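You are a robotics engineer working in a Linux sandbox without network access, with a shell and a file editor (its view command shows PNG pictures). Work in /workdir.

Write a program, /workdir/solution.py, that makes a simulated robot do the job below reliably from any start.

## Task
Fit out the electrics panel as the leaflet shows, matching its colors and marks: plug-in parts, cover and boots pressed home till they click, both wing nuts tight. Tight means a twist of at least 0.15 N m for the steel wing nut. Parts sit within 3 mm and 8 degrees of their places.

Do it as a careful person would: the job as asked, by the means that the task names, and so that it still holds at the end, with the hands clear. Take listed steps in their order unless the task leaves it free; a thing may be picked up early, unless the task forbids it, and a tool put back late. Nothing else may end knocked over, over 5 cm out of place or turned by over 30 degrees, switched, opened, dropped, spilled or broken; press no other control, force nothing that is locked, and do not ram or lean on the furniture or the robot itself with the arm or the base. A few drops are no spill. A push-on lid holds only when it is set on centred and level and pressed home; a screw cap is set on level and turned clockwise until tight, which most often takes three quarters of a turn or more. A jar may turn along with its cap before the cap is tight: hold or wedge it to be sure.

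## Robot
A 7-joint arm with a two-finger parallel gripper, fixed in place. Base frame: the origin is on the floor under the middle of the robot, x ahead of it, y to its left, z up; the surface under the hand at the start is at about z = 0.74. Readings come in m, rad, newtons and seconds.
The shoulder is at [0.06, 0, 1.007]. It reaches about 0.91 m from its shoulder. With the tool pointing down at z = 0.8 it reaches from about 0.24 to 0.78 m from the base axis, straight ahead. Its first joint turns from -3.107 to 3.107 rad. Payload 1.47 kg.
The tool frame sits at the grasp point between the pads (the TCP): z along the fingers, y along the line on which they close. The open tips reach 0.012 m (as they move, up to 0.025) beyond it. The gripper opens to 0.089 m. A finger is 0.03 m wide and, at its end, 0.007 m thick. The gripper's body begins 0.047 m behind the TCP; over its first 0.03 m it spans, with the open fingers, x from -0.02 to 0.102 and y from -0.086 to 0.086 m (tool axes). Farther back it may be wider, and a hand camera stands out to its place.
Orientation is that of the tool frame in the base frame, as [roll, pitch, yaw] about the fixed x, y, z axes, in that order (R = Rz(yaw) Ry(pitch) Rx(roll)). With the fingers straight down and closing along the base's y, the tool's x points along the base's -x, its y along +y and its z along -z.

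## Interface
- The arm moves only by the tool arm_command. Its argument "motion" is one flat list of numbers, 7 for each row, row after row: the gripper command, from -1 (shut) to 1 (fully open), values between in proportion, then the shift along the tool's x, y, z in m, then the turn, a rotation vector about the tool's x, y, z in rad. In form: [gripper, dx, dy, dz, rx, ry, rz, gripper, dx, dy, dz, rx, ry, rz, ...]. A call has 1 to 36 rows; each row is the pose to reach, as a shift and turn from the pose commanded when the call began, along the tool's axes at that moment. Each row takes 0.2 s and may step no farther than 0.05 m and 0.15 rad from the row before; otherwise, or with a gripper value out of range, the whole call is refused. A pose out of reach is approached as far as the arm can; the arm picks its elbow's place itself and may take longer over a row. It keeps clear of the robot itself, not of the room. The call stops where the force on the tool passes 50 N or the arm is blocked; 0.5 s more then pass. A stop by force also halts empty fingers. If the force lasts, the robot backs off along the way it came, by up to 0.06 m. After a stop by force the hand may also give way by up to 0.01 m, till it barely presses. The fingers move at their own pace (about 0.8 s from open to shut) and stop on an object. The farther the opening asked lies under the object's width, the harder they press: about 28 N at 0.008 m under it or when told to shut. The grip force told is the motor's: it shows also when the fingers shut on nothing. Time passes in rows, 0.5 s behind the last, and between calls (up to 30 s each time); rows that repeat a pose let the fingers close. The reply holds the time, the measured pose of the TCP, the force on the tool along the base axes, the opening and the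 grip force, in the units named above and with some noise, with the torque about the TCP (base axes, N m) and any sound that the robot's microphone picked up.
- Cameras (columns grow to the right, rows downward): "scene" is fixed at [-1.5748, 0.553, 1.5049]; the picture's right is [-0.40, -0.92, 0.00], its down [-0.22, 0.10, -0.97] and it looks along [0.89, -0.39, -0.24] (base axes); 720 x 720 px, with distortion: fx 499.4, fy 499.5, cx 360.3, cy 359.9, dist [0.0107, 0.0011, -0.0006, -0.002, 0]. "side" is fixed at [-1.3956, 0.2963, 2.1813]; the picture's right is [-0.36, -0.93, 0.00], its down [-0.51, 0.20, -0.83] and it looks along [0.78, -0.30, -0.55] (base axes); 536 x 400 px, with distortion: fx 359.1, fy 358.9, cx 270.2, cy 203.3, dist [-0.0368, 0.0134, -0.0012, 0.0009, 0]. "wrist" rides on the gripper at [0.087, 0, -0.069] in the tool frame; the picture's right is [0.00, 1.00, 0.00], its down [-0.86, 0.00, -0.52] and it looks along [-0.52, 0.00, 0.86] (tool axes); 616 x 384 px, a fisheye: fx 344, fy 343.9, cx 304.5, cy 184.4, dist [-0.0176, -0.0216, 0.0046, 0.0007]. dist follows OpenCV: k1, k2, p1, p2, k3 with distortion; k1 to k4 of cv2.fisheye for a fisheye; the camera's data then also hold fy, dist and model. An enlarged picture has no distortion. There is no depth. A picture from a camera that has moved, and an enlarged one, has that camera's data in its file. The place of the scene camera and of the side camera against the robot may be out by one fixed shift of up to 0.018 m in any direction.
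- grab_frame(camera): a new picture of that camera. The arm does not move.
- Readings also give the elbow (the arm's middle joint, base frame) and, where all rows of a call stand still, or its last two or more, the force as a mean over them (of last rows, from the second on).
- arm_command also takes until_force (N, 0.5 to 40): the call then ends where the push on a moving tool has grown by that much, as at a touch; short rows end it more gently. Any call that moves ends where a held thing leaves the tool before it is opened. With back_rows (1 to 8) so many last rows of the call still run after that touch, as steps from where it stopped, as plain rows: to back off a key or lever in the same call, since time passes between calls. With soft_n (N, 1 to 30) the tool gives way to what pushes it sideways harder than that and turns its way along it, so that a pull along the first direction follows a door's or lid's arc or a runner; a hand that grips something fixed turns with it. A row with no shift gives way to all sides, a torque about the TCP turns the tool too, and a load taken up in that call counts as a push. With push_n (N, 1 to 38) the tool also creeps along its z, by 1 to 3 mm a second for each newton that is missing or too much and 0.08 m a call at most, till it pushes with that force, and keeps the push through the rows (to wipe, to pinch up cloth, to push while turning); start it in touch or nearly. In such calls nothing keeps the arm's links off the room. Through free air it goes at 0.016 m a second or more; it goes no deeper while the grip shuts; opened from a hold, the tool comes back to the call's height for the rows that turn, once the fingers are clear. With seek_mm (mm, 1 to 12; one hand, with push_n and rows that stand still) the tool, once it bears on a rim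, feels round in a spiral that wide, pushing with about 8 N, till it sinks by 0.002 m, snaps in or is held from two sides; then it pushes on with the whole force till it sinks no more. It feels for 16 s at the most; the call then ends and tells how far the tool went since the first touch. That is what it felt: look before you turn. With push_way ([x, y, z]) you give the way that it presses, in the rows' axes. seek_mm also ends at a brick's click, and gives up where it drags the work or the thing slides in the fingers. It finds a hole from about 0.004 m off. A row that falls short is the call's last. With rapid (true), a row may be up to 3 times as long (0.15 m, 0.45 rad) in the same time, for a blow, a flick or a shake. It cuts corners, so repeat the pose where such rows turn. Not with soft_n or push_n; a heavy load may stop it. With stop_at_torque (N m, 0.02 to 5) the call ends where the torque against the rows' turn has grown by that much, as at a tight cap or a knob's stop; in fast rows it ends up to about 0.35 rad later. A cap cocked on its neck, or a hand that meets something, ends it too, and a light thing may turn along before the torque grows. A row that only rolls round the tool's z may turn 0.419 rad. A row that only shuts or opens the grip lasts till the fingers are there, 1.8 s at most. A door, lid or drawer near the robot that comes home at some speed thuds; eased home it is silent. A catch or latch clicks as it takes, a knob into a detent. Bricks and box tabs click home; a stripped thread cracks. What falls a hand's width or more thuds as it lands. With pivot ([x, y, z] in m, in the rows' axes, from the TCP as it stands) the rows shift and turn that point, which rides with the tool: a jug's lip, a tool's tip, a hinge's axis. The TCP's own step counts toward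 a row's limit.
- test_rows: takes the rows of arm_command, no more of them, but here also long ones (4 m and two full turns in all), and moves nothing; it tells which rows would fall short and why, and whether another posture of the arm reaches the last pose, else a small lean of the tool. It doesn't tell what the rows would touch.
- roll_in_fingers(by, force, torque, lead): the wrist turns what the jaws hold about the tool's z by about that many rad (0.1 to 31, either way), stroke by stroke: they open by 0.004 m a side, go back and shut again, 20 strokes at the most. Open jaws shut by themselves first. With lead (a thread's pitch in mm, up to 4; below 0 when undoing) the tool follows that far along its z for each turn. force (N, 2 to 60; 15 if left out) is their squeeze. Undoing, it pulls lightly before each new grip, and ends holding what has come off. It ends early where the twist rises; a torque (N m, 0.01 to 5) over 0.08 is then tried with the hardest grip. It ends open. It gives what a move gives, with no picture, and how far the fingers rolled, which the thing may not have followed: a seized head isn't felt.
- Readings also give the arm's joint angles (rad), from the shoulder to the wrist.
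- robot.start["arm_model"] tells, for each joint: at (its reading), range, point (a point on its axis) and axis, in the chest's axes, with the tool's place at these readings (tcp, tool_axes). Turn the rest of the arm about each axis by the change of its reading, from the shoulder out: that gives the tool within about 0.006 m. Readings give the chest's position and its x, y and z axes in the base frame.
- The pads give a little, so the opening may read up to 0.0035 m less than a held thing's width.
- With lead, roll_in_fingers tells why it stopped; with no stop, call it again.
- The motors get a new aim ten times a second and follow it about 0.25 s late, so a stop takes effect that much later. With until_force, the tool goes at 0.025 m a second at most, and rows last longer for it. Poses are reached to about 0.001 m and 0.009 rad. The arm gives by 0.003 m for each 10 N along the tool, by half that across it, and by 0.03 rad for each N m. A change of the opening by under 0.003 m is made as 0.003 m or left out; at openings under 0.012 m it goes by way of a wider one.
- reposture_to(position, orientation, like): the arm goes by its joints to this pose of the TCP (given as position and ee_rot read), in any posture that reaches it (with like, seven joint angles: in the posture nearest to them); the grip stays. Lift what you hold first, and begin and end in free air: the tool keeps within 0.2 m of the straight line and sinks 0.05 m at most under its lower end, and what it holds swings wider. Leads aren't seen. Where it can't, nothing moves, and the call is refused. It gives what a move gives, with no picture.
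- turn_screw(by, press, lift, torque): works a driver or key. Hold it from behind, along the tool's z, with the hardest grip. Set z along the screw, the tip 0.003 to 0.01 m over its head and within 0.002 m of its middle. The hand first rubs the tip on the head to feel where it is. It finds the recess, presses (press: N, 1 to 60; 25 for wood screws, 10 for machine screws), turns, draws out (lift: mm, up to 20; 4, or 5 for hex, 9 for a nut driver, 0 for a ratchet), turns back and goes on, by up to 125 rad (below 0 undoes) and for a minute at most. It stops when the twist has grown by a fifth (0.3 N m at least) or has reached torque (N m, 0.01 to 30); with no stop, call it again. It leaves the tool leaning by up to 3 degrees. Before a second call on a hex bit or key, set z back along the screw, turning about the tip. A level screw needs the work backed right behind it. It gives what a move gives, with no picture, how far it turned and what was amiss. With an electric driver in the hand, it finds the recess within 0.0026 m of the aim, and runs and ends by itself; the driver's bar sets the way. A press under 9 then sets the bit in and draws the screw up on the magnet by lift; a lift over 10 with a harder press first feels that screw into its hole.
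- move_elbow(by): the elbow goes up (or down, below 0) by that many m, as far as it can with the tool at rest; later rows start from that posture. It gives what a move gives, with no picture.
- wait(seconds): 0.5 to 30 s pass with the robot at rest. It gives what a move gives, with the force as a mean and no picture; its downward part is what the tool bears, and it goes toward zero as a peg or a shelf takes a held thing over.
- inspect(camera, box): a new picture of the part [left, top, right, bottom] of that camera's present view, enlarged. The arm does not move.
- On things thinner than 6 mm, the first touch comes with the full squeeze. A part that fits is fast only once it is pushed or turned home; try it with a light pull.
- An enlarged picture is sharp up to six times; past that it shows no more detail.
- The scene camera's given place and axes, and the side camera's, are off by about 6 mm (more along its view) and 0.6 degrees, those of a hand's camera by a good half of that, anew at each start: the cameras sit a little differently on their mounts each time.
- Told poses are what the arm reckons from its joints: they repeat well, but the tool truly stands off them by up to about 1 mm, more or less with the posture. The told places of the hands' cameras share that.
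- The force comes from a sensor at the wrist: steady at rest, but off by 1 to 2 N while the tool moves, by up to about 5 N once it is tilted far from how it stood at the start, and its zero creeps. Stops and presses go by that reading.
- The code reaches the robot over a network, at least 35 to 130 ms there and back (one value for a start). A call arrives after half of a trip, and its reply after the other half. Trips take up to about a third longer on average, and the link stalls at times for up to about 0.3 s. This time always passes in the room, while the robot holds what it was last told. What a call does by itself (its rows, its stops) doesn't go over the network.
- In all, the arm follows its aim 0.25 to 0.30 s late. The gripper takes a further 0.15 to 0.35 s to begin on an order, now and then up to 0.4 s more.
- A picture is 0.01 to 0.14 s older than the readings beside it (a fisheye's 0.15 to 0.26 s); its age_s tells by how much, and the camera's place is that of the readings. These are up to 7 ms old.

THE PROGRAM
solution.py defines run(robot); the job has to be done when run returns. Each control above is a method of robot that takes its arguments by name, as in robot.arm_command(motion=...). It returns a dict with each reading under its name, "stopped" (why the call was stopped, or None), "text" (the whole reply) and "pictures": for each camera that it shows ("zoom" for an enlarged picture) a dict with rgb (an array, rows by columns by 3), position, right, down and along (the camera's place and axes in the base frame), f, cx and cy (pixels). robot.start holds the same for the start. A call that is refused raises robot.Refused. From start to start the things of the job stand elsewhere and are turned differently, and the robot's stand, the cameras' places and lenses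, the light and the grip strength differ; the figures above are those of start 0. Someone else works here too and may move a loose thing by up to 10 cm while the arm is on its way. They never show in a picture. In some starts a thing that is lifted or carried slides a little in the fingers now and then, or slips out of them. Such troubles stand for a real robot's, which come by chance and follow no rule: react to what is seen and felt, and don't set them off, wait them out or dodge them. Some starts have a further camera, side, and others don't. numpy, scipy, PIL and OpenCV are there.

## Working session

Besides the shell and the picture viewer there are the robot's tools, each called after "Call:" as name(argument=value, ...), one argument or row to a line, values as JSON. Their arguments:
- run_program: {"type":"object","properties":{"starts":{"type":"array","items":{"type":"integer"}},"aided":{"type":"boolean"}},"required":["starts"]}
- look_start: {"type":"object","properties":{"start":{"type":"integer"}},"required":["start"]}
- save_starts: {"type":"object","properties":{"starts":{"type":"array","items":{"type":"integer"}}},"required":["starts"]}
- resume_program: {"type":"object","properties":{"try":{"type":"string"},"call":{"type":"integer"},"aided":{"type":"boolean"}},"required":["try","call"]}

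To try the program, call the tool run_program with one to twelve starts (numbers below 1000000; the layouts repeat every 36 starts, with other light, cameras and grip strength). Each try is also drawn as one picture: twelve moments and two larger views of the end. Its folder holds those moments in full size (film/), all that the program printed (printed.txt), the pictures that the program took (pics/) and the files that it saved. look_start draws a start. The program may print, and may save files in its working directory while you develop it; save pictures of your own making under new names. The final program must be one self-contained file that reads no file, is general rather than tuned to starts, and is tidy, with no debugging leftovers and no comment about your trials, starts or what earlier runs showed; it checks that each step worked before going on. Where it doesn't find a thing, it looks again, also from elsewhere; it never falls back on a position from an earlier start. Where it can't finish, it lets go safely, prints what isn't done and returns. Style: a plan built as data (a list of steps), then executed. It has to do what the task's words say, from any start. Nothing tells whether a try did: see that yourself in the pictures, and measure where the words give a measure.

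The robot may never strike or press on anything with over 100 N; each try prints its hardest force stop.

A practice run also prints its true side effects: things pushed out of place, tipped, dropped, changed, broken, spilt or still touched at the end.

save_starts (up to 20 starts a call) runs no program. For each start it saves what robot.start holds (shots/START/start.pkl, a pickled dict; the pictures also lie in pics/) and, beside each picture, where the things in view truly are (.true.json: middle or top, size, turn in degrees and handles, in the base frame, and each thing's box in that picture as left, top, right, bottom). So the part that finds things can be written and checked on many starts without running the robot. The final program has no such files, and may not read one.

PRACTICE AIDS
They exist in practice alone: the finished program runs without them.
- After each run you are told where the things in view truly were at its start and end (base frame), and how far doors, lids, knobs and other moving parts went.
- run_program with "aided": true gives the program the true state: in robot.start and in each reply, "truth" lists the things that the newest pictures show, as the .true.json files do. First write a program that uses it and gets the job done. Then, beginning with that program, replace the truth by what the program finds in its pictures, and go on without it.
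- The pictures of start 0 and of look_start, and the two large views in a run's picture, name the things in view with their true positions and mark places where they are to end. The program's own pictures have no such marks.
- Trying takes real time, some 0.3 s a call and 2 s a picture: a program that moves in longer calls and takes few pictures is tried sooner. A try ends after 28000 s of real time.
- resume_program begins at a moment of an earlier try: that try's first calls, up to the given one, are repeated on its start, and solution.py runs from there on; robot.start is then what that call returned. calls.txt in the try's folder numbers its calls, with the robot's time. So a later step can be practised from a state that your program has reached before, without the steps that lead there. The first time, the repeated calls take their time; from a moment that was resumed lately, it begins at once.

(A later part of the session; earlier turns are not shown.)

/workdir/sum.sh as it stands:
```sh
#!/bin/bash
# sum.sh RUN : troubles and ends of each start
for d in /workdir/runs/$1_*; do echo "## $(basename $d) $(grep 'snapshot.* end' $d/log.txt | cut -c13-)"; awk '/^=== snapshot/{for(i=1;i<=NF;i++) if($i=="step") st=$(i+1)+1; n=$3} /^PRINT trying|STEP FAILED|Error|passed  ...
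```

```bash
cd /workdir; ls; ./sum.sh 053 | head -150
```

```text
a.txt
a1.txt
a2.txt
build.py
c1.pkl
c2.pkl
cal1.pkl
dev.py
e.py
e1.py
ed.py
ev.sh
lay
lg.sh
lib0.py
m.png
m2.png
mk.py
mon.sh
mont.py
p.out
pics
runs
shots
solution.py
src
src_bak10
src_bak5
src_bak6
src_bak7
src_bak8
src_bak9
start0
sum.sh
sv.py
t1.py
t10.py
t11.py
t12.py
t13.py
t14.py
t15.py
t16.py
t17.py
t18.py
t19.py
t2.py
t20.py
t21.py
t22.py
t23.py
t24.py
t25.py
t26.py
t27.py
t28.py
t29.py
t3.py
t30.py
t31.py
t32.py
t33.py
t34.py
t35.py
t36.py
t37.py
t4.py
t40.py
t41.py
t42.py
t43.py
t44.py
t45.py
t46.py
t47.py
t48.py
t49.py
t5.py
t50.py
t51.py
t52.py
t53.py
t54.py
t55.py
t56.py
t57.py
t58.py
t59.py
t6.py
t60.py
t61.py
t62.py
t63.py
t64.py
t65.py
t66.py
t67.py
t68.py
t69.py
t7.py
t70.py
t71.py
t8.py
t9.py
tr.py
tri.py
x1.py
x2.py
xa.py
xr.py
## 053_start166  1453 end t 2445 real 2655 cpu 537 MB 324
  s1 (from 123): the ignition unit is not in the fingers
  s2 (from 209): the cover is not in the fingers
  s13 (from 279): the pad is not in the fingers
  s14 #361  heard: thud
  s14 (from 341): the battery is not in the fingers
  s14 (from 341): the battery does not come into the right grip
  s14 (from 341): the battery does not come into the right grip
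  s14 (from 341): the battery does not come into the right grip
  s14 (from 341): STEP FAILED 14 battery it went wrong 4 times
  s14 (from 341): the bar is not in the fingers
  s14 (from 341): the bar is not home
  s14 (from 341): the bar is not home
  s14 (from 341): the bar is not home
  s14 (from 341): STEP FAILED 15 bar it went wrong 4 times
  s14 #791  heard: thud, thud
  s14 (from 341): the red boot is not in the fingers
  s14 (from 341): the red boot is nowhere to be seen
  s14 (from 341): the red boot is nowhere to be seen
  s14 (from 341): the red boot is nowhere to be seen
  s14 (from 341): STEP FAILED 22 red boot it went wrong 4 times
  s14 (from 341): the black boot is not in the fingers
  s14 (from 341): the black boot does not come into the right grip
  s14 (from 341): the black boot does not come into the right grip
  s14 (from 341): the black boot does not come into the right grip
  s14 (from 341): STEP FAILED 23 black boot it went wrong 4 times
## 053_start171  1600 end t 2708 real 3022 cpu 863 MB 337
  s1 #129  heard: thud
  s1 (from 110): the ignition unit is not in the fingers
  s1 (from 110): the ignition unit is not home
  s1 (from 110): the ignition unit is not home
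  s1 (from 110): the ignition unit is not home
  s1 (from 110): STEP FAILED 1 ignition unit it went wrong 4 times
  s1 (from 110): the cover is not in the fingers
  s1 (from 110): the arm refused a move (it found no way there; nothing moved)
  s1 (from 110): the arm refused a move (it found no way there; nothing moved)
  s1 (from 110): the arm refused a move (it found no way there; nothing moved)
  s1 (from 110): STEP FAILED 12 cover it went wrong 4 times
  s1 #751  heard: thud
  s1 (from 110): the pad is not in the fingers
  s1 (from 110): there is no way to grip the pad
  s1 (from 110): the pad is nowhere to be seen
  s1 (from 110): the pad is nowhere to be seen
  s1 (from 110): STEP FAILED 13 pad it went wrong 4 times
  s1 (from 110): the battery is nowhere to be seen
  s1 (from 110): the battery is nowhere to be seen
  s1 (from 110): the battery is nowhere to be seen
  s1 (from 110): the battery is nowhere to be seen
  s1 (from 110): STEP FAILED 14 battery it went wrong 4 times
  s1 (from 110): the bar is not in the fingers
  s1 (from 110): the arm fell short (None)
  s1 (from 110): the bar is nowhere to be seen
  s1 (from 110): the bar is nowhere to be seen
  s1 (from 110): STEP FAILED 15 bar it went wrong 4 times
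  s1 (from 110): matmul: Input operand 0 does not have enough dimensions (has 0, gufunc core with signature (n?,k),(k,m?)->(n?,m?) requir
  s1 (from 110): ValueError: matmul: Input operand 0 does not have enough dimensions (has 0, gufunc core with signature (n?,k),(k,m?)->(n
  s1 (from 110): matmul: Input operand 0 does not have enough dimensions (has 0, gufunc core with signature (n?,k),(k,m?)->(n?,m?) requir
  s1 (from 110): ValueError: matmul: Input operand 0 does not have enough dimensions (has 0, gufunc core with signature (n?,k),(k,m?)->(n
  s1 (from 110): matmul: Input operand 0 does not have enough dimensions (has 0, gufunc core with signature (n?,k),(k,m?)->(n?,m?) requir
  s1 (from 110): ValueError: matmul: Input operand 0 does not have enough dimensions (has 0, gufunc core with signature (n?,k),(k,m?)->(n
  s1 (from 110): matmul: Input operand 0 does not have enough dimensions (has 0, gufunc core with signature (n?,k),(k,m?)->(n?,m?) requir
  s1 (from 110): ValueError: matmul: Input operand 0 does not have enough dimensions (has 0, gufunc core with signature (n?,k),(k,m?)->(n
  s1 (from 110): STEP FAILED 22 red boot it went wrong 4 times
  s1 (from 110): matmul: Input operand 0 does not have enough dimensions (has 0, gufunc core with signature (n?,k),(k,m?)->(n?,m?) requir
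  s1 (from 110): ValueError: matmul: Input operand 0 does not have enough dimensions (has 0, gufunc core with signature (n?,k),(k,m?)->(n
  s1 (from 110): matmul: Input operand 0 does not have enough dimensions (has 0, gufunc core with signature (n?,k),(k,m?)->(n?,m?) requir
  s1 (from 110): ValueError: matmul: Input operand 0 does not have enough dimensions (has 0, gufunc core with signature (n?,k),(k,m?)->(n
  s1 (from 110): matmul: Input operand 0 does not have enough dimensions (has 0, gufunc core with signature (n?,k),(k,m?)->(n?,m?) requir
  s1 (from 110): ValueError: matmul: Input operand 0 does not have enough dimensions (has 0, gufunc core with signature (n?,k),(k,m?)->(n
  s1 (from 110): matmul: Input operand 0 does not have enough dimensions (has 0, gufunc core with signature (n?,k),(k,m?)->(n?,m?) requir
  s1 (from 110): ValueError: matmul: Input operand 0 does not have enough dimensions (has 0, gufunc core with signature (n?,k),(k,m?)->(n
  s1 (from 110): STEP FAILED 23 black boot it went wrong 4 times
## 053_start175  901 end t 1587 real 2034 cpu 487 MB 345
  s0 (from 52): the arm fell short (the held thing left the tool; the commanded pose is now the measured one)
  s0 #111  heard: thud
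  s0 (from 52): the arm fell short (the held thing left the tool; the commanded pose is now the measured one)
  s1 (from 158): the ignition unit is not in the fingers
  s2 (from 231): the cover is not in the fingers
  s13 #308  heard: thud
  s13 (from 289): the pad is not in the fingers
  s13 (from 289): there is no way to grip the pad
  s14 (from 370): the battery is not where it was
  s14 #401  heard: thud
  s14 (from 370): the battery is not in the fingers
  s14 (from 370): the battery does not come into the right grip
  s14 (from 370): the battery does not come into the right grip
  s14 (from 370): STEP FAILED 14 battery it went wrong 4 times
  s14 #608  heard: thud
  s14 (from 370): the bar is not in the fingers
  s14 (from 370): the bar is not home
  s14 (from 370): the bar is not home
  s14 (from 370): the bar is not home
  s14 (from 370): STEP FAILED 15 bar it went wrong 4 times
  s14 #718  heard: thud
  s14 (from 370): the red boot is not in the fingers
  s14 (from 370): the battery is not where it was
  s14 (from 370): matmul: Input operand 0 does not have enough dimensions (has 0, gufunc core with signature (n?,k),(k,m?)->(n?,m?) requir
  s14 (from 370): ValueError: matmul: Input operand 0 does not have enough dimensions (has 0, gufunc core with signature (n?,k),(k,m?)->(n
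  s14 (from 370): matmul: Input operand 0 does not have enough dimensions (has 0, gufunc core with signature (n?,k),(k,m?)->(n?,m?) requir
  s14 (from 370): ValueError: matmul: Input operand 0 does not have enough dimensions (has 0, gufunc core with signature (n?,k),(k,m?)->(n
  s14 (from 370): STEP FAILED 22 red boot it went wrong 4 times
  s14 (from 370): matmul: Input operand 0 does not have enough dimensions (has 0, gufunc core with signature (n?,k),(k,m?)->(n?,m?) requir
  s14 (from 370): ValueError: matmul: Input operand 0 does not have enough dimensions (has 0, gufunc core with signature (n?,k),(k,m?)->(n
  s14 (from 370): matmul: Input operand 0 does not have enough dimensions (has 0, gufunc core with signature (n?,k),(k,m?)->(n?,m?) requir
  s14 (from 370): ValueError: matmul: Input operand 0 does not have enough dimensions (has 0, gufunc core with signature (n?,k),(k,m?)->(n
  s14 (from 370): matmul: Input operand 0 does not have enough dimensions (has 0, gufunc core with signature (n?,k),(k,m?)->(n?,m?) requir
  s14 (from 370): ValueError: matmul: Input operand 0 does not have enough dimensions (has 0, gufunc core with signature (n?,k),(k,m?)->(n
  s14 (from 370): matmul: Input operand 0 does not have enough dimensions (has 0, gufunc core with signature (n?,k),(k,m?)->(n?,m?) requir
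  s14 (from 370): ValueError: matmul: Input operand 0 does not have enough dimensions (has 0, gufunc core with signature (n?,k),(k,m?)->(n
  s14 (from 370): STEP FAILED 23 black boot it went wrong 4 times
## 053_start176  1503 end t 2455 real 2643 cpu 547 MB 331
  s1 (from 52): the ignition unit is not in the fingers
  s2 (from 124): the cover is not in the fingers
  s2 (from 124): the cover does not come into the right grip
  s2 (from 124): the cover does not come into the right grip
  s2 (from 124): the cover does not come into the right grip
  s2 (from 124): STEP FAILED 12 cover it went wrong 4 times
  s2 (from 124): the pad is not in the fingers
  s14 #702  heard: thud
  s14 (from 682): the battery is not in the fingers
  s14 (from 682): the battery does not come into the right grip
  s14 (from 682): the battery does not come into the right grip
  s14 (from 682): the battery does not come into the right grip
  s14 (from 682): STEP FAILED 14 battery it went wrong 4 times
  s14 (from 682): the bar is nowhere to be seen
  s14 (from 682): the bar is nowhere to be seen
  s14 (from 682): the bar is nowhere to be seen
  s14 (from 682): the bar is nowhere to be seen
  s14 (from 682): STEP FAILED 15 bar it went wrong 4 times
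  s14 #1283  heard: thud
  s14 (from 682): the red boot is not in the fingers
  s14 (from 682): the red boot does not come into the right grip
  s14 (from 682): the battery is not where it was
  s14 (from 682): matmul: Input operand 0 does not have enough dimensions (has 0, gufunc core with signature (n?,k),(k,m?)->(n?,m?) requir
  s14 (from 682): ValueError: matmul: Input operand 0 does not have enough dimensions (has 0, gufunc core with signature (n?,k),(k,m?)->(n
  s14 (from 682): STEP FAILED 22 red boot it went wrong 4 times
  s14 (from 682): matmul: Input operand 0 does not have enough dimensions (has 0, gufunc core with signature (n?,k),(k,m?)->(n?,m?) requir
  s14 (from 682): ValueError: matmul: Input operand 0 does not have enough dimensions (has 0, gufunc core with signature (n?,k),(k,m?)->(n
  s14 (from 682): matmul: Input operand 0 does not have enough dimensions (has 0, gufunc core with signature (n?,k),(k,m?)->(n?,m?) requir
  s14 (from 682): ValueError: matmul: Input operand 0 does not have enough dimensions (has 0, gufunc core with signature (n?,k),(k,m?)->(n
  s14 (from 682): matmul: Input operand 0 does not have enough dimensions (has 0, gufunc core with signature (n?,k),(k,m?)->(n?,m?) requir
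  s14 (from 682): ValueError: matmul: Input operand 0 does not have enough dimensions (has 0, gufunc core with signature (n?,k),(k,m?)->(n
  s14 (from 682): matmul: Input operand 0 does not have enough dimensions (has 0, gufunc core with signature (n?,k),(k,m?)->(n?,m?) requir
  s14 (from 682): ValueError: matmul: Input operand 0 does not have enough dimensions (has 0, gufunc core with signature (n?,k),(k,m?)->(n
  s14 (from 682): STEP FAILED 23 black boot it went wrong 4 times
## 053_start177  1500 end t 2582 real 2986 cpu 756 MB 335
  s1 (from 52): the ignition unit is not in the fingers
  s1 (from 52): the ignition unit is not home
  s1 (from 52): the ignition unit is not home
  s1 (from 52): the ignition unit is not home
```

```bash
cd /workdir; wc -l src/*.py; cat src/70_plan.py src/80_run.py
```

```text
   257 src/10_geom.py
   154 src/20_models.py
   155 src/25_kinds.py
   221 src/30_vision.py
   147 src/35_search.py
   260 src/40_arm.py
   343 src/50_bench.py
   244 src/55_planner.py
   226 src/60_hands.py
    85 src/65_wrench.py
   160 src/70_plan.py
    20 src/80_run.py
  2272 total


# ---------------------------------------------------------------- the job

# Parts that lie on or against the panel are moved off it while it is still bare.
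Clear = collections.namedtuple('Clear', 'parts')
# A part's seat is given in the frame of what it goes on. It meets that `depth` above home, has surely
# entered below `inside`, and is let go no higher than `proud`.
Fit = collections.namedtuple('Fit', 'part on seat depth inside proud finish')
# A nut is turned until it bears the torque, then undone by an angle.
Tighten = collections.namedtuple('Tighten', 'part on seat torque undo')

FAR_ROD, NEAR_ROD = (70, 95, 103), (-70, 95, 103)
SMALL_PARTS = ['red boot', 'black boot', *[f'{colour} fuse' for colour in FUSES]]
PLAN = [
    Clear([*SMALL_PARTS, 'wing nut']),
    Fit('ignition unit', 'panel', (58, -59, DECK), 8, 7.5, 3, 'press'),
    *[Fit('relay', 'panel', (-6, 11 - 45 * k, DECK), 11, 9, 4, 'press') for k in range(3)],
    Fit('flasher', 'panel', (-6, -124, DECK), 11, 9, 4, 'press'),
    *[Fit(f'{colour} fuse', 'panel', (-62, -12 - 19 * k, DECK), 6.6, 8, 0, 'push') for k, colour in enumerate(FUSES)],
    Fit('cover', 'panel', (-62, -59.5, 17), 21, 8.6, 1, 'press'),
    Fit('pad', 'panel', (0, 95, 6), 15.5, 10, 7, 'set'),
    Fit('battery', 'panel', (0, 95, 12), 9.5, 4, -1, 'set'),
    Fit('bar', 'panel', (0, 95, 97), 14, 4, 0, 'set'),
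    # One nut alone would tip the bar, so both are run down first and then tightened in turn.
    Fit('wing nut', 'panel', FAR_ROD, 10, 9, 0, 'screw'),
    Fit('wing nut', 'panel', NEAR_ROD, 10, 9, 0, 'screw'),
    Tighten('wing nut', 'panel', NEAR_ROD, 0.3, 1.5),
    *[Tighten('wing nut', 'panel', rod, 0.35, 0) for rod in (FAR_ROD, NEAR_ROD, FAR_ROD)],
    Fit('red boot', 'battery', (38, -18.8, 85), 8, 7.5, 0, 'press'),
    Fit('black boot', 'battery', (-38, -18.8, 85), 8, 7.5, 0, 'press'),
]
SEARCH_ORDER = [['pad', 'rack', 'battery'], ['bar', 'ignition unit'], ['cover', 'flasher'], ['cradle', *['relay'] * 3],
                SMALL_PARTS, ['wing nut'] * 2]
TRIES, HOPS = 8, 6


class Job:
    def __init__(self, robot):
        self.arm = Arm(robot)
        self.bench = Bench(self.arm)
        self.planner = Planner(self.bench)
        self.hands = Hands(self.bench, self.planner)
        self.wrench = Wrench(self.hands)
        self.mishaps = (Trouble, robot.Refused, ArithmeticError, LookupError, ValueError)

    def persist(self, action, *arguments, tries=TRIES):
        """Does something, beginning anew with an empty hand each time it goes wrong."""
        for attempt in range(tries):
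            self.planner.whim = min(0.5 * attempt, 2.0)
            try:
                return action(*arguments)
            except self.mishaps as mishap:
                print(f'trying again: {mishap}')
                self.hands.recover()
        raise Trouble(f'it went wrong {tries} times')

    def prepare(self):
        self.bench.find_panel()
        self.bench.calibrate()
        self.bench.survey(SEARCH_ORDER)

    def crowds(self, thing):
        """Whether a part lies on the panel, or so near that fitted parts would bar the way to it."""
        x, y, _ = carry(inverse(self.bench.panel.pose), thing.middle())
        return abs(x) < (135 if y > 30 else 112) and -163 < y < 180

    def clear(self, thing):
        self.bench.locate(thing)
        for _ in range(HOPS):
            if not self.crowds(thing):
                return
            self.hands.relocate(thing, self.planner.aside(thing))

    def seat(self, step):
        return self.bench.named(step.on).pose @ shift(step.seat)

    def height(self, thing, step):
        """How high a part stands in its seat, or infinity if it is not in it."""
        offset = inverse(self.seat(step)) @ thing.pose
        turned = 0 if step.finish == 'screw' else min(np.linalg.norm(rotvec(T)) for T in thing.kind.twins(offset))
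        square = np.hypot(*offset[:2, 3]) < 2.6 and offset[2, 2] > np.cos(8 * DEG) and turned < 9 * DEG
        return offset[2, 3] if square else np.inf

    def fetch(self, thing, step):
        """Gets a part into the hand, with a grip that serves to fit it; gives the seat that goes with this grip."""
        bench, planner, hands = self.bench, self.planner, self.hands
        for _ in range(HOPS):
            goals = planner.seats(thing, raised(self.seat(step), step.proud), bench.named(step.on))
            move = planner.next_move(thing, goals)
            if isinstance(move, Move) and move.spot in goals:
                hands.take(thing, move)
                return raised(move.spot.pose, -step.proud)
            hands.relocate(thing, move)
        raise Trouble(f'the {thing.name} does not come into the right grip')

    def insert(self, thing, step):
        """Leads a part into its seat and keeps hold of it; gives the seat as seen from there."""
        seat, way_in = self.fetch(thing, step), (self.bench.named(step.on), step.depth, step.inside, step.proud, 8)
        if step.finish != 'screw':
            return self.hands.enter(seat, *way_in)
        seat = self.wrench.wound_back([seat @ spin(k * 15 * DEG * Z) for k in range(24)], inverse(self.hands.seating))
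        return self.hands.enter(seat, *way_in, self.wrench.start)

    def resume(self, thing, step):
        """Goes on with a part that was found standing in its seat; gives that seat."""
        thing.enough = SURE
        if step.finish == 'screw':
            self.wrench.grasp(thing)
            if not self.wrench.start():
                raise Trouble('the wing nut does not take its thread')
        return self.seat(step)

    def fit(self, thing, step):
        bench, hands, arm = self.bench, self.hands, self.arm
        if thing.fixed:
            return
        if thing.name.endswith('fuse'):
            bench.locate(bench.named('rack'))
        bench.locate(thing)
        arm.sounds = []
        seated = self.height(thing, step) < (2.5 if step.finish == 'set' else min(step.inside, step.depth))
        seat = self.resume(thing, step) if seated and not thing.jammed else self.insert(thing, step)
        if step.finish == 'screw':
            thing.fixed = True
            self.wrench.run_down(seat, 1.3)
            return hands.release(RELEASE)
        if hands.load and step.finish == 'push':
            arm.push(arm.pose[2, 3] - 3.5, MOST_PUSH)
        if hands.load:
            hands.release(RELEASE)
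        thing.pose = seat
        if step.finish == 'set':
            home = bench.examine(thing) > SURE and abs(self.height(thing, step)) < 2.5
        else:
            home = arm.clicked() or hands.press(thing, seat)
        thing.fixed, thing.jammed = home, not home
        if not home:
            raise Trouble(f'the {thing.name} is not home')

    def tighten(self, step):
        nut = min((thing for thing in self.bench.known() if thing.name == step.part),
                  key=lambda thing: apart(thing.pose, self.seat(step))[0])
        self.wrench.grasp(nut)
        self.wrench.tighten(step.torque)
        if step.undo:
            self.arm.twist(-step.undo, -PITCH * step.undo, 0.2, 2.0)
        self.hands.release(RELEASE)

    def do(self, step):
        if isinstance(step, Clear):
            for thing in self.bench.known():
                if thing.name in step.parts and self.crowds(thing):
                    with contextlib.suppress(Trouble):
                        self.persist(self.clear, thing, tries=3)
            return
        if isinstance(step, Tighten):
            return self.persist(self.tighten, step)
        thing = next(thing for thing in self.bench.things if thing.name == step.part and not thing.fixed)
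        self.persist(self.fit, thing, step)


def describe(step):
    if isinstance(step, Clear):
        return 'clear the panel'
    return f'{"tighten" if isinstance(step, Tighten) else "fit"} the {step.part}'


def run(robot):
    job, steps = Job(robot), list(PLAN)
    try:
        job.persist(job.prepare)
        while steps:
            job.do(steps[0])
            steps.pop(0)
    except job.mishaps as mishap:
        print(f'giving up: {mishap}')
    with contextlib.suppress(*job.mishaps):
        job.hands.withdraw()
    print(f'not done: {", ".join(map(describe, steps))}' if steps else 'the panel is fitted out')
```

```bash
cd /workdir; cat src/50_bench.py
```

```text
# ---------------------------------------------------------------- what is where

SURE, LIKELY, FAINT, GLIMPSE = 0.4, 0.33, 0.26, 0.19


class Thing:
    def __init__(self, name, pose=None):
        self.name, self.kind, self.pose = name, KINDS[name], pose
        self.shape, self.fixed, self.handled, self.jammed = self.kind.shape, False, False, False
        self.last, self.haunts, self.guesses, self.enough = None, [], [], SURE

    def lose(self):
        if self.pose is not None:
            self.last, self.haunts, self.pose = self.pose, [self.middle()], None

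    def middle(self):
        return carry(self.pose, self.shape.middle)


class Bench:
    """The things on the table, and the looking that keeps track of them."""

    def __init__(self, arm):
        self.arm, self.tint = arm, None
        self.panel = Thing('panel')
        self.panel.fixed = True
        self.things = [self.panel]

    def known(self, *without):
        return [thing for thing in self.things if thing.pose is not None and thing not in without]

    def named(self, name):
        return next(thing for thing in self.things if thing.name == name)

    def others(self, *without):
        return [(thing.shape, thing.pose) for thing in self.known(*without)]

    def table(self):
        return TABLE if self.panel.pose is None else self.panel.pose[2, 3]

    def obstacles(self, *without):
        top = (np.array([[0, 0, self.table() - 100]]), np.eye(3)[None], np.array([[2000, 2000, 100]]))
        return joined([top, self.clutter(*without)]) if self.known(*without) else top

    def clutter(self, *without):
        """Boxes round the things, with some room to spare sideways: more for loose ones than for fitted ones."""
        things = self.known(*without)
        centres, axes, halves = joined([moved(thing.shape.cases, thing.pose) for thing in things])
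        spare = np.concatenate([[1.0 if thing.fixed else 2.0] * len(thing.shape.corners) for thing in things])
        return centres, axes, halves + spare[:, None] * (np.abs(axes[:, 2]) < 0.95)

    def view(self, points, margin):
        arm = self.arm
        picture = arm.picture(points, margin)
        return View(picture, arm.mount, [(hand_shape(round(arm.gap)), arm.pose)], self.tint)

    def look(self, point, margin, *without):
        """A view in which the edges of the big things that are known count for little."""
        view = self.view(point, margin)
        for shape, T in self.others(*without):
            if shape.radius > 30:
                view.discount(shape, T)
        return view

    def face(self, point, distance, side, tilt):
        """Brings the camera to look at a point from one side, or from as near to that as the arm can."""
        obstacles = self.obstacles()
        tries = [(turn, tip) for turn in (0, 25, -25, 50, -50, 90, -90, 150) for tip in (0, -15, 15, -30, 30, -45, -60, -80)]
        for turn, tip in sorted(tries, key=lambda t: abs(t[0]) * (0.3 + np.sin(tilt)) + abs(t[1]) * 1.5):
            towards, slant = side + turn * DEG, tilt + tip * DEG
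            T = hand_pose((0, 0, 0), towards, 20 * DEG - slant)
            T[:3, 3] = point + distance * (level(towards) * np.sin(slant) + Z * np.cos(slant)) - carry(T, LENS[:3, 3])
            if abs(slant) > 56 * DEG or clearance(moved(hand_boxes(89), T), obstacles, horizon=16)[0] < 15:
                continue
            if self.arm.chain.reaches(T):
                try:
                    return self.arm.travel(T, obstacles)
                except Trouble:
                    continue
        raise Trouble('the camera cannot get there')

    def find_panel(self):
        kind = self.panel.kind
        for angle in (20, 60, -25, 105, -70):
            point = 520 * level(angle * DEG) + TABLE * Z
            self.face(point, 560, angle * DEG, 0)
            view = self.view(point, 300)
            rough = [T for _, spot, _ in blobs(KINDS['ignition unit'], view, TABLE + DECK, 3)
                     for _, T in sweep(kind, view, shift(spot - DECK * Z), 110)[:2]]
            rated = ranked((rating(kind, T, [view]), T) for T in (settle(kind, T, [view]) for T in rough))
            if rated and rated[0][0] > 0.45:
                T = rated[0][1]
                self.panel.pose = frame(level(heading(T[:3, 0])), Z, T[:3, 3])
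                return
        raise Trouble('the panel is nowhere to be seen')

    def calibrate(self):
        """Measures the panel's place and the camera's seat from four sides."""
        arm, views, fingers = self.arm, [], []
        centre, ahead = carry(self.panel.pose, (0, 0, 15)), heading(self.panel.pose[:3, 0])
        for side, tilt in ((115, 38), (0, 0), (0, 35), (-115, 38)):
            self.face(centre, 380, ahead + side * DEG, tilt * DEG)
            views.append(self.view(centre, 140))
        self.face(carry(self.panel.pose, (60, -330, 0)), 300, ahead, 0)
        for gap in (24, 70):
            arm.grip(gap)
            view = self.view(carry(arm.pose, (0, 0, 5)), gap / 2 + 18)
            view.cover = []
            fingers.append((view, hand_shape(round(arm.gap, 1)), arm.pose, None))
        self.measure(views, fingers)

    def measure(self, views, fingers):
        kind, mount, T = self.panel.kind, self.arm.mount, self.panel.pose
        for _ in range(2):
            shown = [fit(PANEL, align(kind, T, view, 28), [view], (8, 8, 8, 2, 2, 2), (5, 4, 3, 2, 1.5, 1)) for view in views]
            sightings = [(view, PANEL, None, inverse(view.pose) @ pose) for view, pose in zip(views, shown)]
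            mount, T = fit_mount(sightings, mount, T, (40, 10, 3))
        mount, T = fit_mount([(view, PANEL, None, None) for view in views] + fingers, mount, T, (3, 2, 1.5, 1, 0.7, 0.5))
        if min(rating(kind, T, [view]) for view in views) < 0.55:
            raise Trouble('the panel could not be measured')
        self.arm.mount, self.panel.pose = mount, T

    def floor(self, thing, point):
        """The height of what a thing would lie on at a point."""
        if thing.shape.radius > 60 and not thing.handled:
            rest = self.named('rest').pose
            on_rest = rest is None or np.linalg.norm(carry(rest, (-30, 0, 0))[:2] - point[:2]) < 50
            return self.table() + RIB * (on_rest and thing.name in ('pad', 'bar'))
        bearers = [other for other in self.known(thing) if other.fixed or other.name in ('rest', 'rack', 'cradle')]
        centres, axes, halves = joined([moved(other.shape.cases, other.pose) for other in bearers])
        local = np.einsum('kij,ki->kj', axes, np.c_[point[:2] - centres[:, :2], np.zeros(len(centres))])
        tops = centres[:, 2] + (np.abs(axes[:, 2]) * halves).sum(1)
        broad = (halves * (np.abs(axes[:, 2]) < 0.95)).max(1) > 4
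        return tops[broad & (np.abs(local) < halves).all(1)].max(initial=self.table())

    def landing(self, thing, eye, point):
        """Where the line of sight to a point first meets a thing lying on what is there."""
        rise = point[2] - self.floor(thing, np.zeros(3))
        for height in np.arange(105, 0, -3) if thing.handled else ():
            spot = point + (eye - point) * height / (eye - point)[2]
            if self.floor(thing, spot) + rise > spot[2]:
                return spot
        return point

    def grounded(self, thing):
        """A thing's pose, set level and exactly on what it lies on if its measured one is near to that."""
        middle, T = thing.middle(), thing.kind.levelled(thing.pose)
        square = apart(T, thing.pose)[1] < 9 * DEG
        T = T if square else thing.pose
        foot = T[:3, 3] if thing.kind.firm and T[2, 2] > 0.98 else min(carry(T, thing.shape.hull), key=lambda point: point[2])
        sunk = self.floor(thing, middle if square else foot) - foot[2]
        return shift(sunk * Z) @ T if -4 < sunk < (8 if thing.shape.radius > 60 and not thing.handled else 3) else T

    def grounds(self, thing, point):
        """What a thing near a point may lie on: each level that is there, and a ramp where it can lean on a low edge."""
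        ways = np.array([X, Y, -X, -Y]) @ self.panel.pose[:3, :3].T
        floors = np.array([self.floor(thing, point + 8 * way) for way in ways]).round(1)
        grounds = [shift(*point[:2], floor) for floor in set(floors)]
        if 3 < np.ptp(floors) < 8:
            uphill = unit((floors - floors.min()) @ ways)
            grounds.append(shift(*point[:2], floors.max() - 2) @ spin(24 * DEG * cross(uphill, Z)))
        return grounds

    def guess(self, thing, view, views, point, reach):
        """The likeliest pose of a thing near a point, with its rating; one that may have fallen may lean in any way."""
        kind, others = thing.kind, self.others(thing)
        views = [v for v in views if v is view or v.holds(v.project(point), -thing.shape.radius * v.scale(point) / 2)]
        poses = [(odds, settle(kind, T, views, others, 5.0 if len(views) > 1 else 0.5))
                 for ground in self.grounds(thing, point) for odds, T in sweep(kind, view, ground, reach, others)]
        rated = ranked((odds * self.credit(thing, T, views), T) for odds, T in poses)
        for second in [v for v in views if v is not view and thing.handled and rated[0][0] < 0.5][:1]:
            rated += [(0.8 * self.credit(thing, T, views), T) for T in tumble(kind, view, second, point, reach, others)]
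        return ranked(rated)[0]

    def places(self, thing, views, count):
        """The places, so many on the panel and so many off it, where the views show most of a thing's paint."""
        kind, places = thing.kind, []
        top = self.floor(thing, np.zeros(3)) + carry(kind.rests[0], kind.shape.hull)[:, 2].max() * 0.8
        masks = [(other.shape, other.pose) for other in self.known(thing, self.panel)
                 if not thing.handled or other.kind.paint == kind.paint or other.shape.radius < 20]
        masks += [] if thing.handled else [(SOCKET_ROW, self.panel.pose)]
        spots = [(merit * (1 - np.abs(view.project(point) / view.rgb.shape[0] - 0.5).max() ** 4 * 8), point, bare, view)
                 for view in views for merit, point, bare in blobs(kind, view, top, 20, masks)]
        for _, point, bare, view in ranked(spots):
            x, y, _ = carry(inverse(self.panel.pose), point)
            inside = abs(x) < 108 and abs(y - 3) < 162
            tried = sum(np.linalg.norm(point - other) < 0.8 * kind.shape.radius for other, _ in places)
            fresh = tried < (2 if kind.shape.radius > 30 else 1)
            if (inside or bare > 0.2) and fresh and sum(inside == where for _, where in places) < count:
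                places.append((point, inside))
                yield self.landing(thing, view.eye, point), view

    def candidates(self, thing, views, count, wanted=1):
        """Rated poses of a thing at the likely places, till there are as many plain sightings as are wanted."""
        found, plain = [], []
        for point, view in self.places(thing, views, count):
            merit, T = self.guess(thing, view, views, point, 0.75 * thing.shape.radius)
            found.append((merit, T))
            if merit > 0.56 and not self.clashes(thing, T) and all(apart(T, other)[0] > 30 for other in plain):
                plain.append(T)
            if len(plain) == wanted:
                break
        return found

    def take_stock(self, things, views):
        """Finds things in the views, giving each place to the sort that fits it best; tells which are in doubt."""
        sorts, sure = {thing.name: thing for thing in things}, []
        found = [(merit, T, name) for name, sort in sorts.items() for merit, T in
                 self.candidates(sort, views, 5 if sort.shape.radius > 30 else 8, sum(t.name == name for t in things))]
        for merit, T, name in ranked(found):
            thing = next((thing for thing in things if thing.name == name and thing.pose is None), None)
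            if thing and merit > 0.18 and not self.clashes(thing, T):
                thing.pose = T
                sure += [thing] * int(merit > SURE)
        return [thing for thing in things if thing not in sure]

    def clashes(self, thing, T):
        """Whether a thing at this pose would lie deep inside another."""
        core, depth = moved(thing.shape.cases, T), max(4.5, thing.shape.radius / 4)
        return any(clearance(core, moved(other.shape.cases, other.pose))[0] < -depth
                   or np.linalg.norm(other.middle() - carry(T, thing.shape.middle)) < 5 for other in self.known(thing))

    def buried(self, thing, T):
        """Whether too much of a thing's body would be inside the table or inside other things."""
        body = thing.shape.corners[0]
        points = carry(T, body - (body - body.mean(0)) * np.minimum(4 / np.ptp(body, axis=0), 0.45))
        inside = [shape.contains(pose, points) for shape, pose in self.others(thing) if len(shape.edges)]
        share = np.any([points[:, 2] < self.table() - 2, *inside], axis=0).mean()
        return share > 0.7 or share > 0.2 and self.clashes(thing, T)

    def credit(self, thing, T, views):
        """A pose's rating, lowered where it is mostly hidden or buried, or may be just a printed mark of its colour."""
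        kind, others = thing.kind, self.others(thing)
        marks = np.vstack([carry(other.pose, other.shape.spots[0][other.shape.spots[3] == kind.paint])
                           for other in self.known(thing) if other.fixed and other.kind.paint != kind.paint])
        body = carry(T, kind.shape.spots[0][kind.shape.spots[3] == kind.paint].mean(0))
        printed = (np.linalg.norm((marks - body) * (1, 1, 0.15), axis=1) < 5.6).any()
        odds = exposure(kind.shape, T, views, others) * (0.4 if self.buried(thing, T) else 1.0) * (0.6 if printed else 1.0)
        return odds * rating(kind, T, views, others)

    def overlook(self):
        """Pictures of the whole table from above."""
        views = []
        for k, y in enumerate((-440, -220, 0, 220, 440)):
            for x in (-120, 130)[::1 if k % 2 else -1]:
                point = carry(self.panel.pose, (x, y, 0))
                self.face(point, 520, heading(point), 0)
                views.append(self.look(point, 165))
        return views

    def survey(self, groups):
        """Finds all things, one group after the other, and looks closely at those in doubt."""
        self.things = [self.panel]
        views, doubtful = self.overlook(), []
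        self.tint = np.median([view.tint for view in views], axis=0)
        for view in views:
            view.tint = self.tint
        self.things += [Thing('leaflet', find_leaflet(self.panel.pose, views)), Thing('rest')]
        for names in groups:
            self.things += [Thing(name) for name in names]
            doubtful += self.take_stock(self.things[-len(names):], views)
            if 'bar' in names:
                self.infer_rest()
        for thing in doubtful:
            with contextlib.suppress(Trouble):
                self.locate(thing)

    def infer_rest(self):
        """The wooden rest is mostly hidden, but the pad and the bar on it tell where it is."""
        pad, bar = self.named('pad').pose, self.named('bar').pose
        if pad is None or bar is None:
            raise Trouble('the pad and the bar are not to be seen')
        side = np.sign(pad[:3, 1] @ (pad - bar)[:3, 3])
        self.named('rest').pose = frame(level(heading(side * pad[:3, 1])), Z, np.r_[pad[:2, 3], self.table()])

    def refine(self, thing, T, views):
        """The rating and pose of the best fit near a pose, among those that look alike."""
        kind, others = thing.kind, self.others(thing)
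        rough = fit(kind.shape, T, views, (6, 6, 6, 10, 10, 10), (6, 4, 3, 2, 1), others)
        starts = [(pose, (3, 3, 3, 8, 8, 8), 0.0) for pose in (T, *kind.lookalikes(rough))]
        starts += [(kind.levelled(pose), (3, 3, 3, 0.1, 0.1, 8), 0.05) for pose, _, _ in starts]
        poses = [(fit(kind.shape, T, views, slack, (3, 2, 1.4, 1, 0.6, 0.4), others), bonus) for T, slack, bonus in starts]
        return ranked((self.credit(thing, T, views) + bonus, T) for T, bonus in poses)[0]

    def examine(self, thing):
        """Looks at a thing closely from two sides, measures its pose and rates it."""
        middle, radius = thing.middle(), thing.shape.radius
        lying = abs(thing.pose[2, 2]) < 0.7
        side, views = heading(thing.pose[:3, 2] if lying else middle), []
        turn = 100 * DEG * np.sign(np.sin(heading(middle) - side) + 1e-9)
        for towards in (side, side + turn):
            self.face(middle, 190 + 1.5 * radius, towards, 32 * DEG)
            views.append(self.look(middle, radius + 10, thing))
        merit, thing.pose = self.refine(thing, thing.pose, views)
        if merit < 0.6:
            other = self.refine(thing, self.guess(thing, views[0], views, middle, 0.7 * radius)[1], views)
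            merit, thing.pose = other if other[0] > merit + 0.06 else (merit, thing.pose)
        if thing.name == 'cover' and thing.handled:
            thing.pose = mouth_first(thing.pose, views)
        thing.pose = self.grounded(thing)
        return merit

    def search(self, thing, point):
        """Candidates for a thing round a point."""
        views = []
        for turn in (-70, 70):
            self.face(point, 450, heading(point) + turn * DEG, 14 * DEG)
            views.append(self.look(point, 135 + thing.shape.radius))
        return [self.guess(thing, views[0], views, point, thing.shape.radius)] + self.candidates(thing, views, 6, 2)

    def leads(self, thing):
        """Poses worth a close look: where a thing was, near there, and then anywhere on the table."""
        if thing.last is not None:
            yield thing.last
        for point in thing.haunts + [None]:
            found = self.candidates(thing, self.overlook(), 10, 3) if point is None \
                else self.search(thing, np.r_[point[:2], self.floor(thing, point)])
            yield from [T for merit, T in ranked(found) if merit > 0.18 and not self.clashes(thing, T)][:3]

    def locate(self, thing):
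        """Makes sure of where a thing lies, settling for a faint likeness only when there is no better one."""
        thing.lose()
        seen = []
        for T in self.leads(thing):
            if any(apart(T, other)[0] < 3 and apart(T, other)[1] < 0.3 for _, other in seen):
                continue
            thing.pose = T
            merit = self.examine(thing)
            seen.append((merit, thing.pose))
            stray = np.linalg.norm(thing.middle() - carry(T, thing.shape.middle))
            expected = T is thing.last and stray < max(5, thing.shape.radius / 5)
            if merit > (thing.enough if expected else max(thing.enough, LIKELY) if T is thing.last else SURE):
                return
            thing.pose = None
        faint = [(merit * 0.7 ** sum(apart(T, old)[0] < 10 for old in thing.guesses), merit, T)
                 for merit, T in seen if merit > FAINT]
        if not faint:
            raise Trouble(f'the {thing.name} is nowhere to be seen')
        _, merit, thing.pose = ranked(faint)[0]
        thing.guesses.append(thing.pose)
        thing.enough = 0.85 * merit
```

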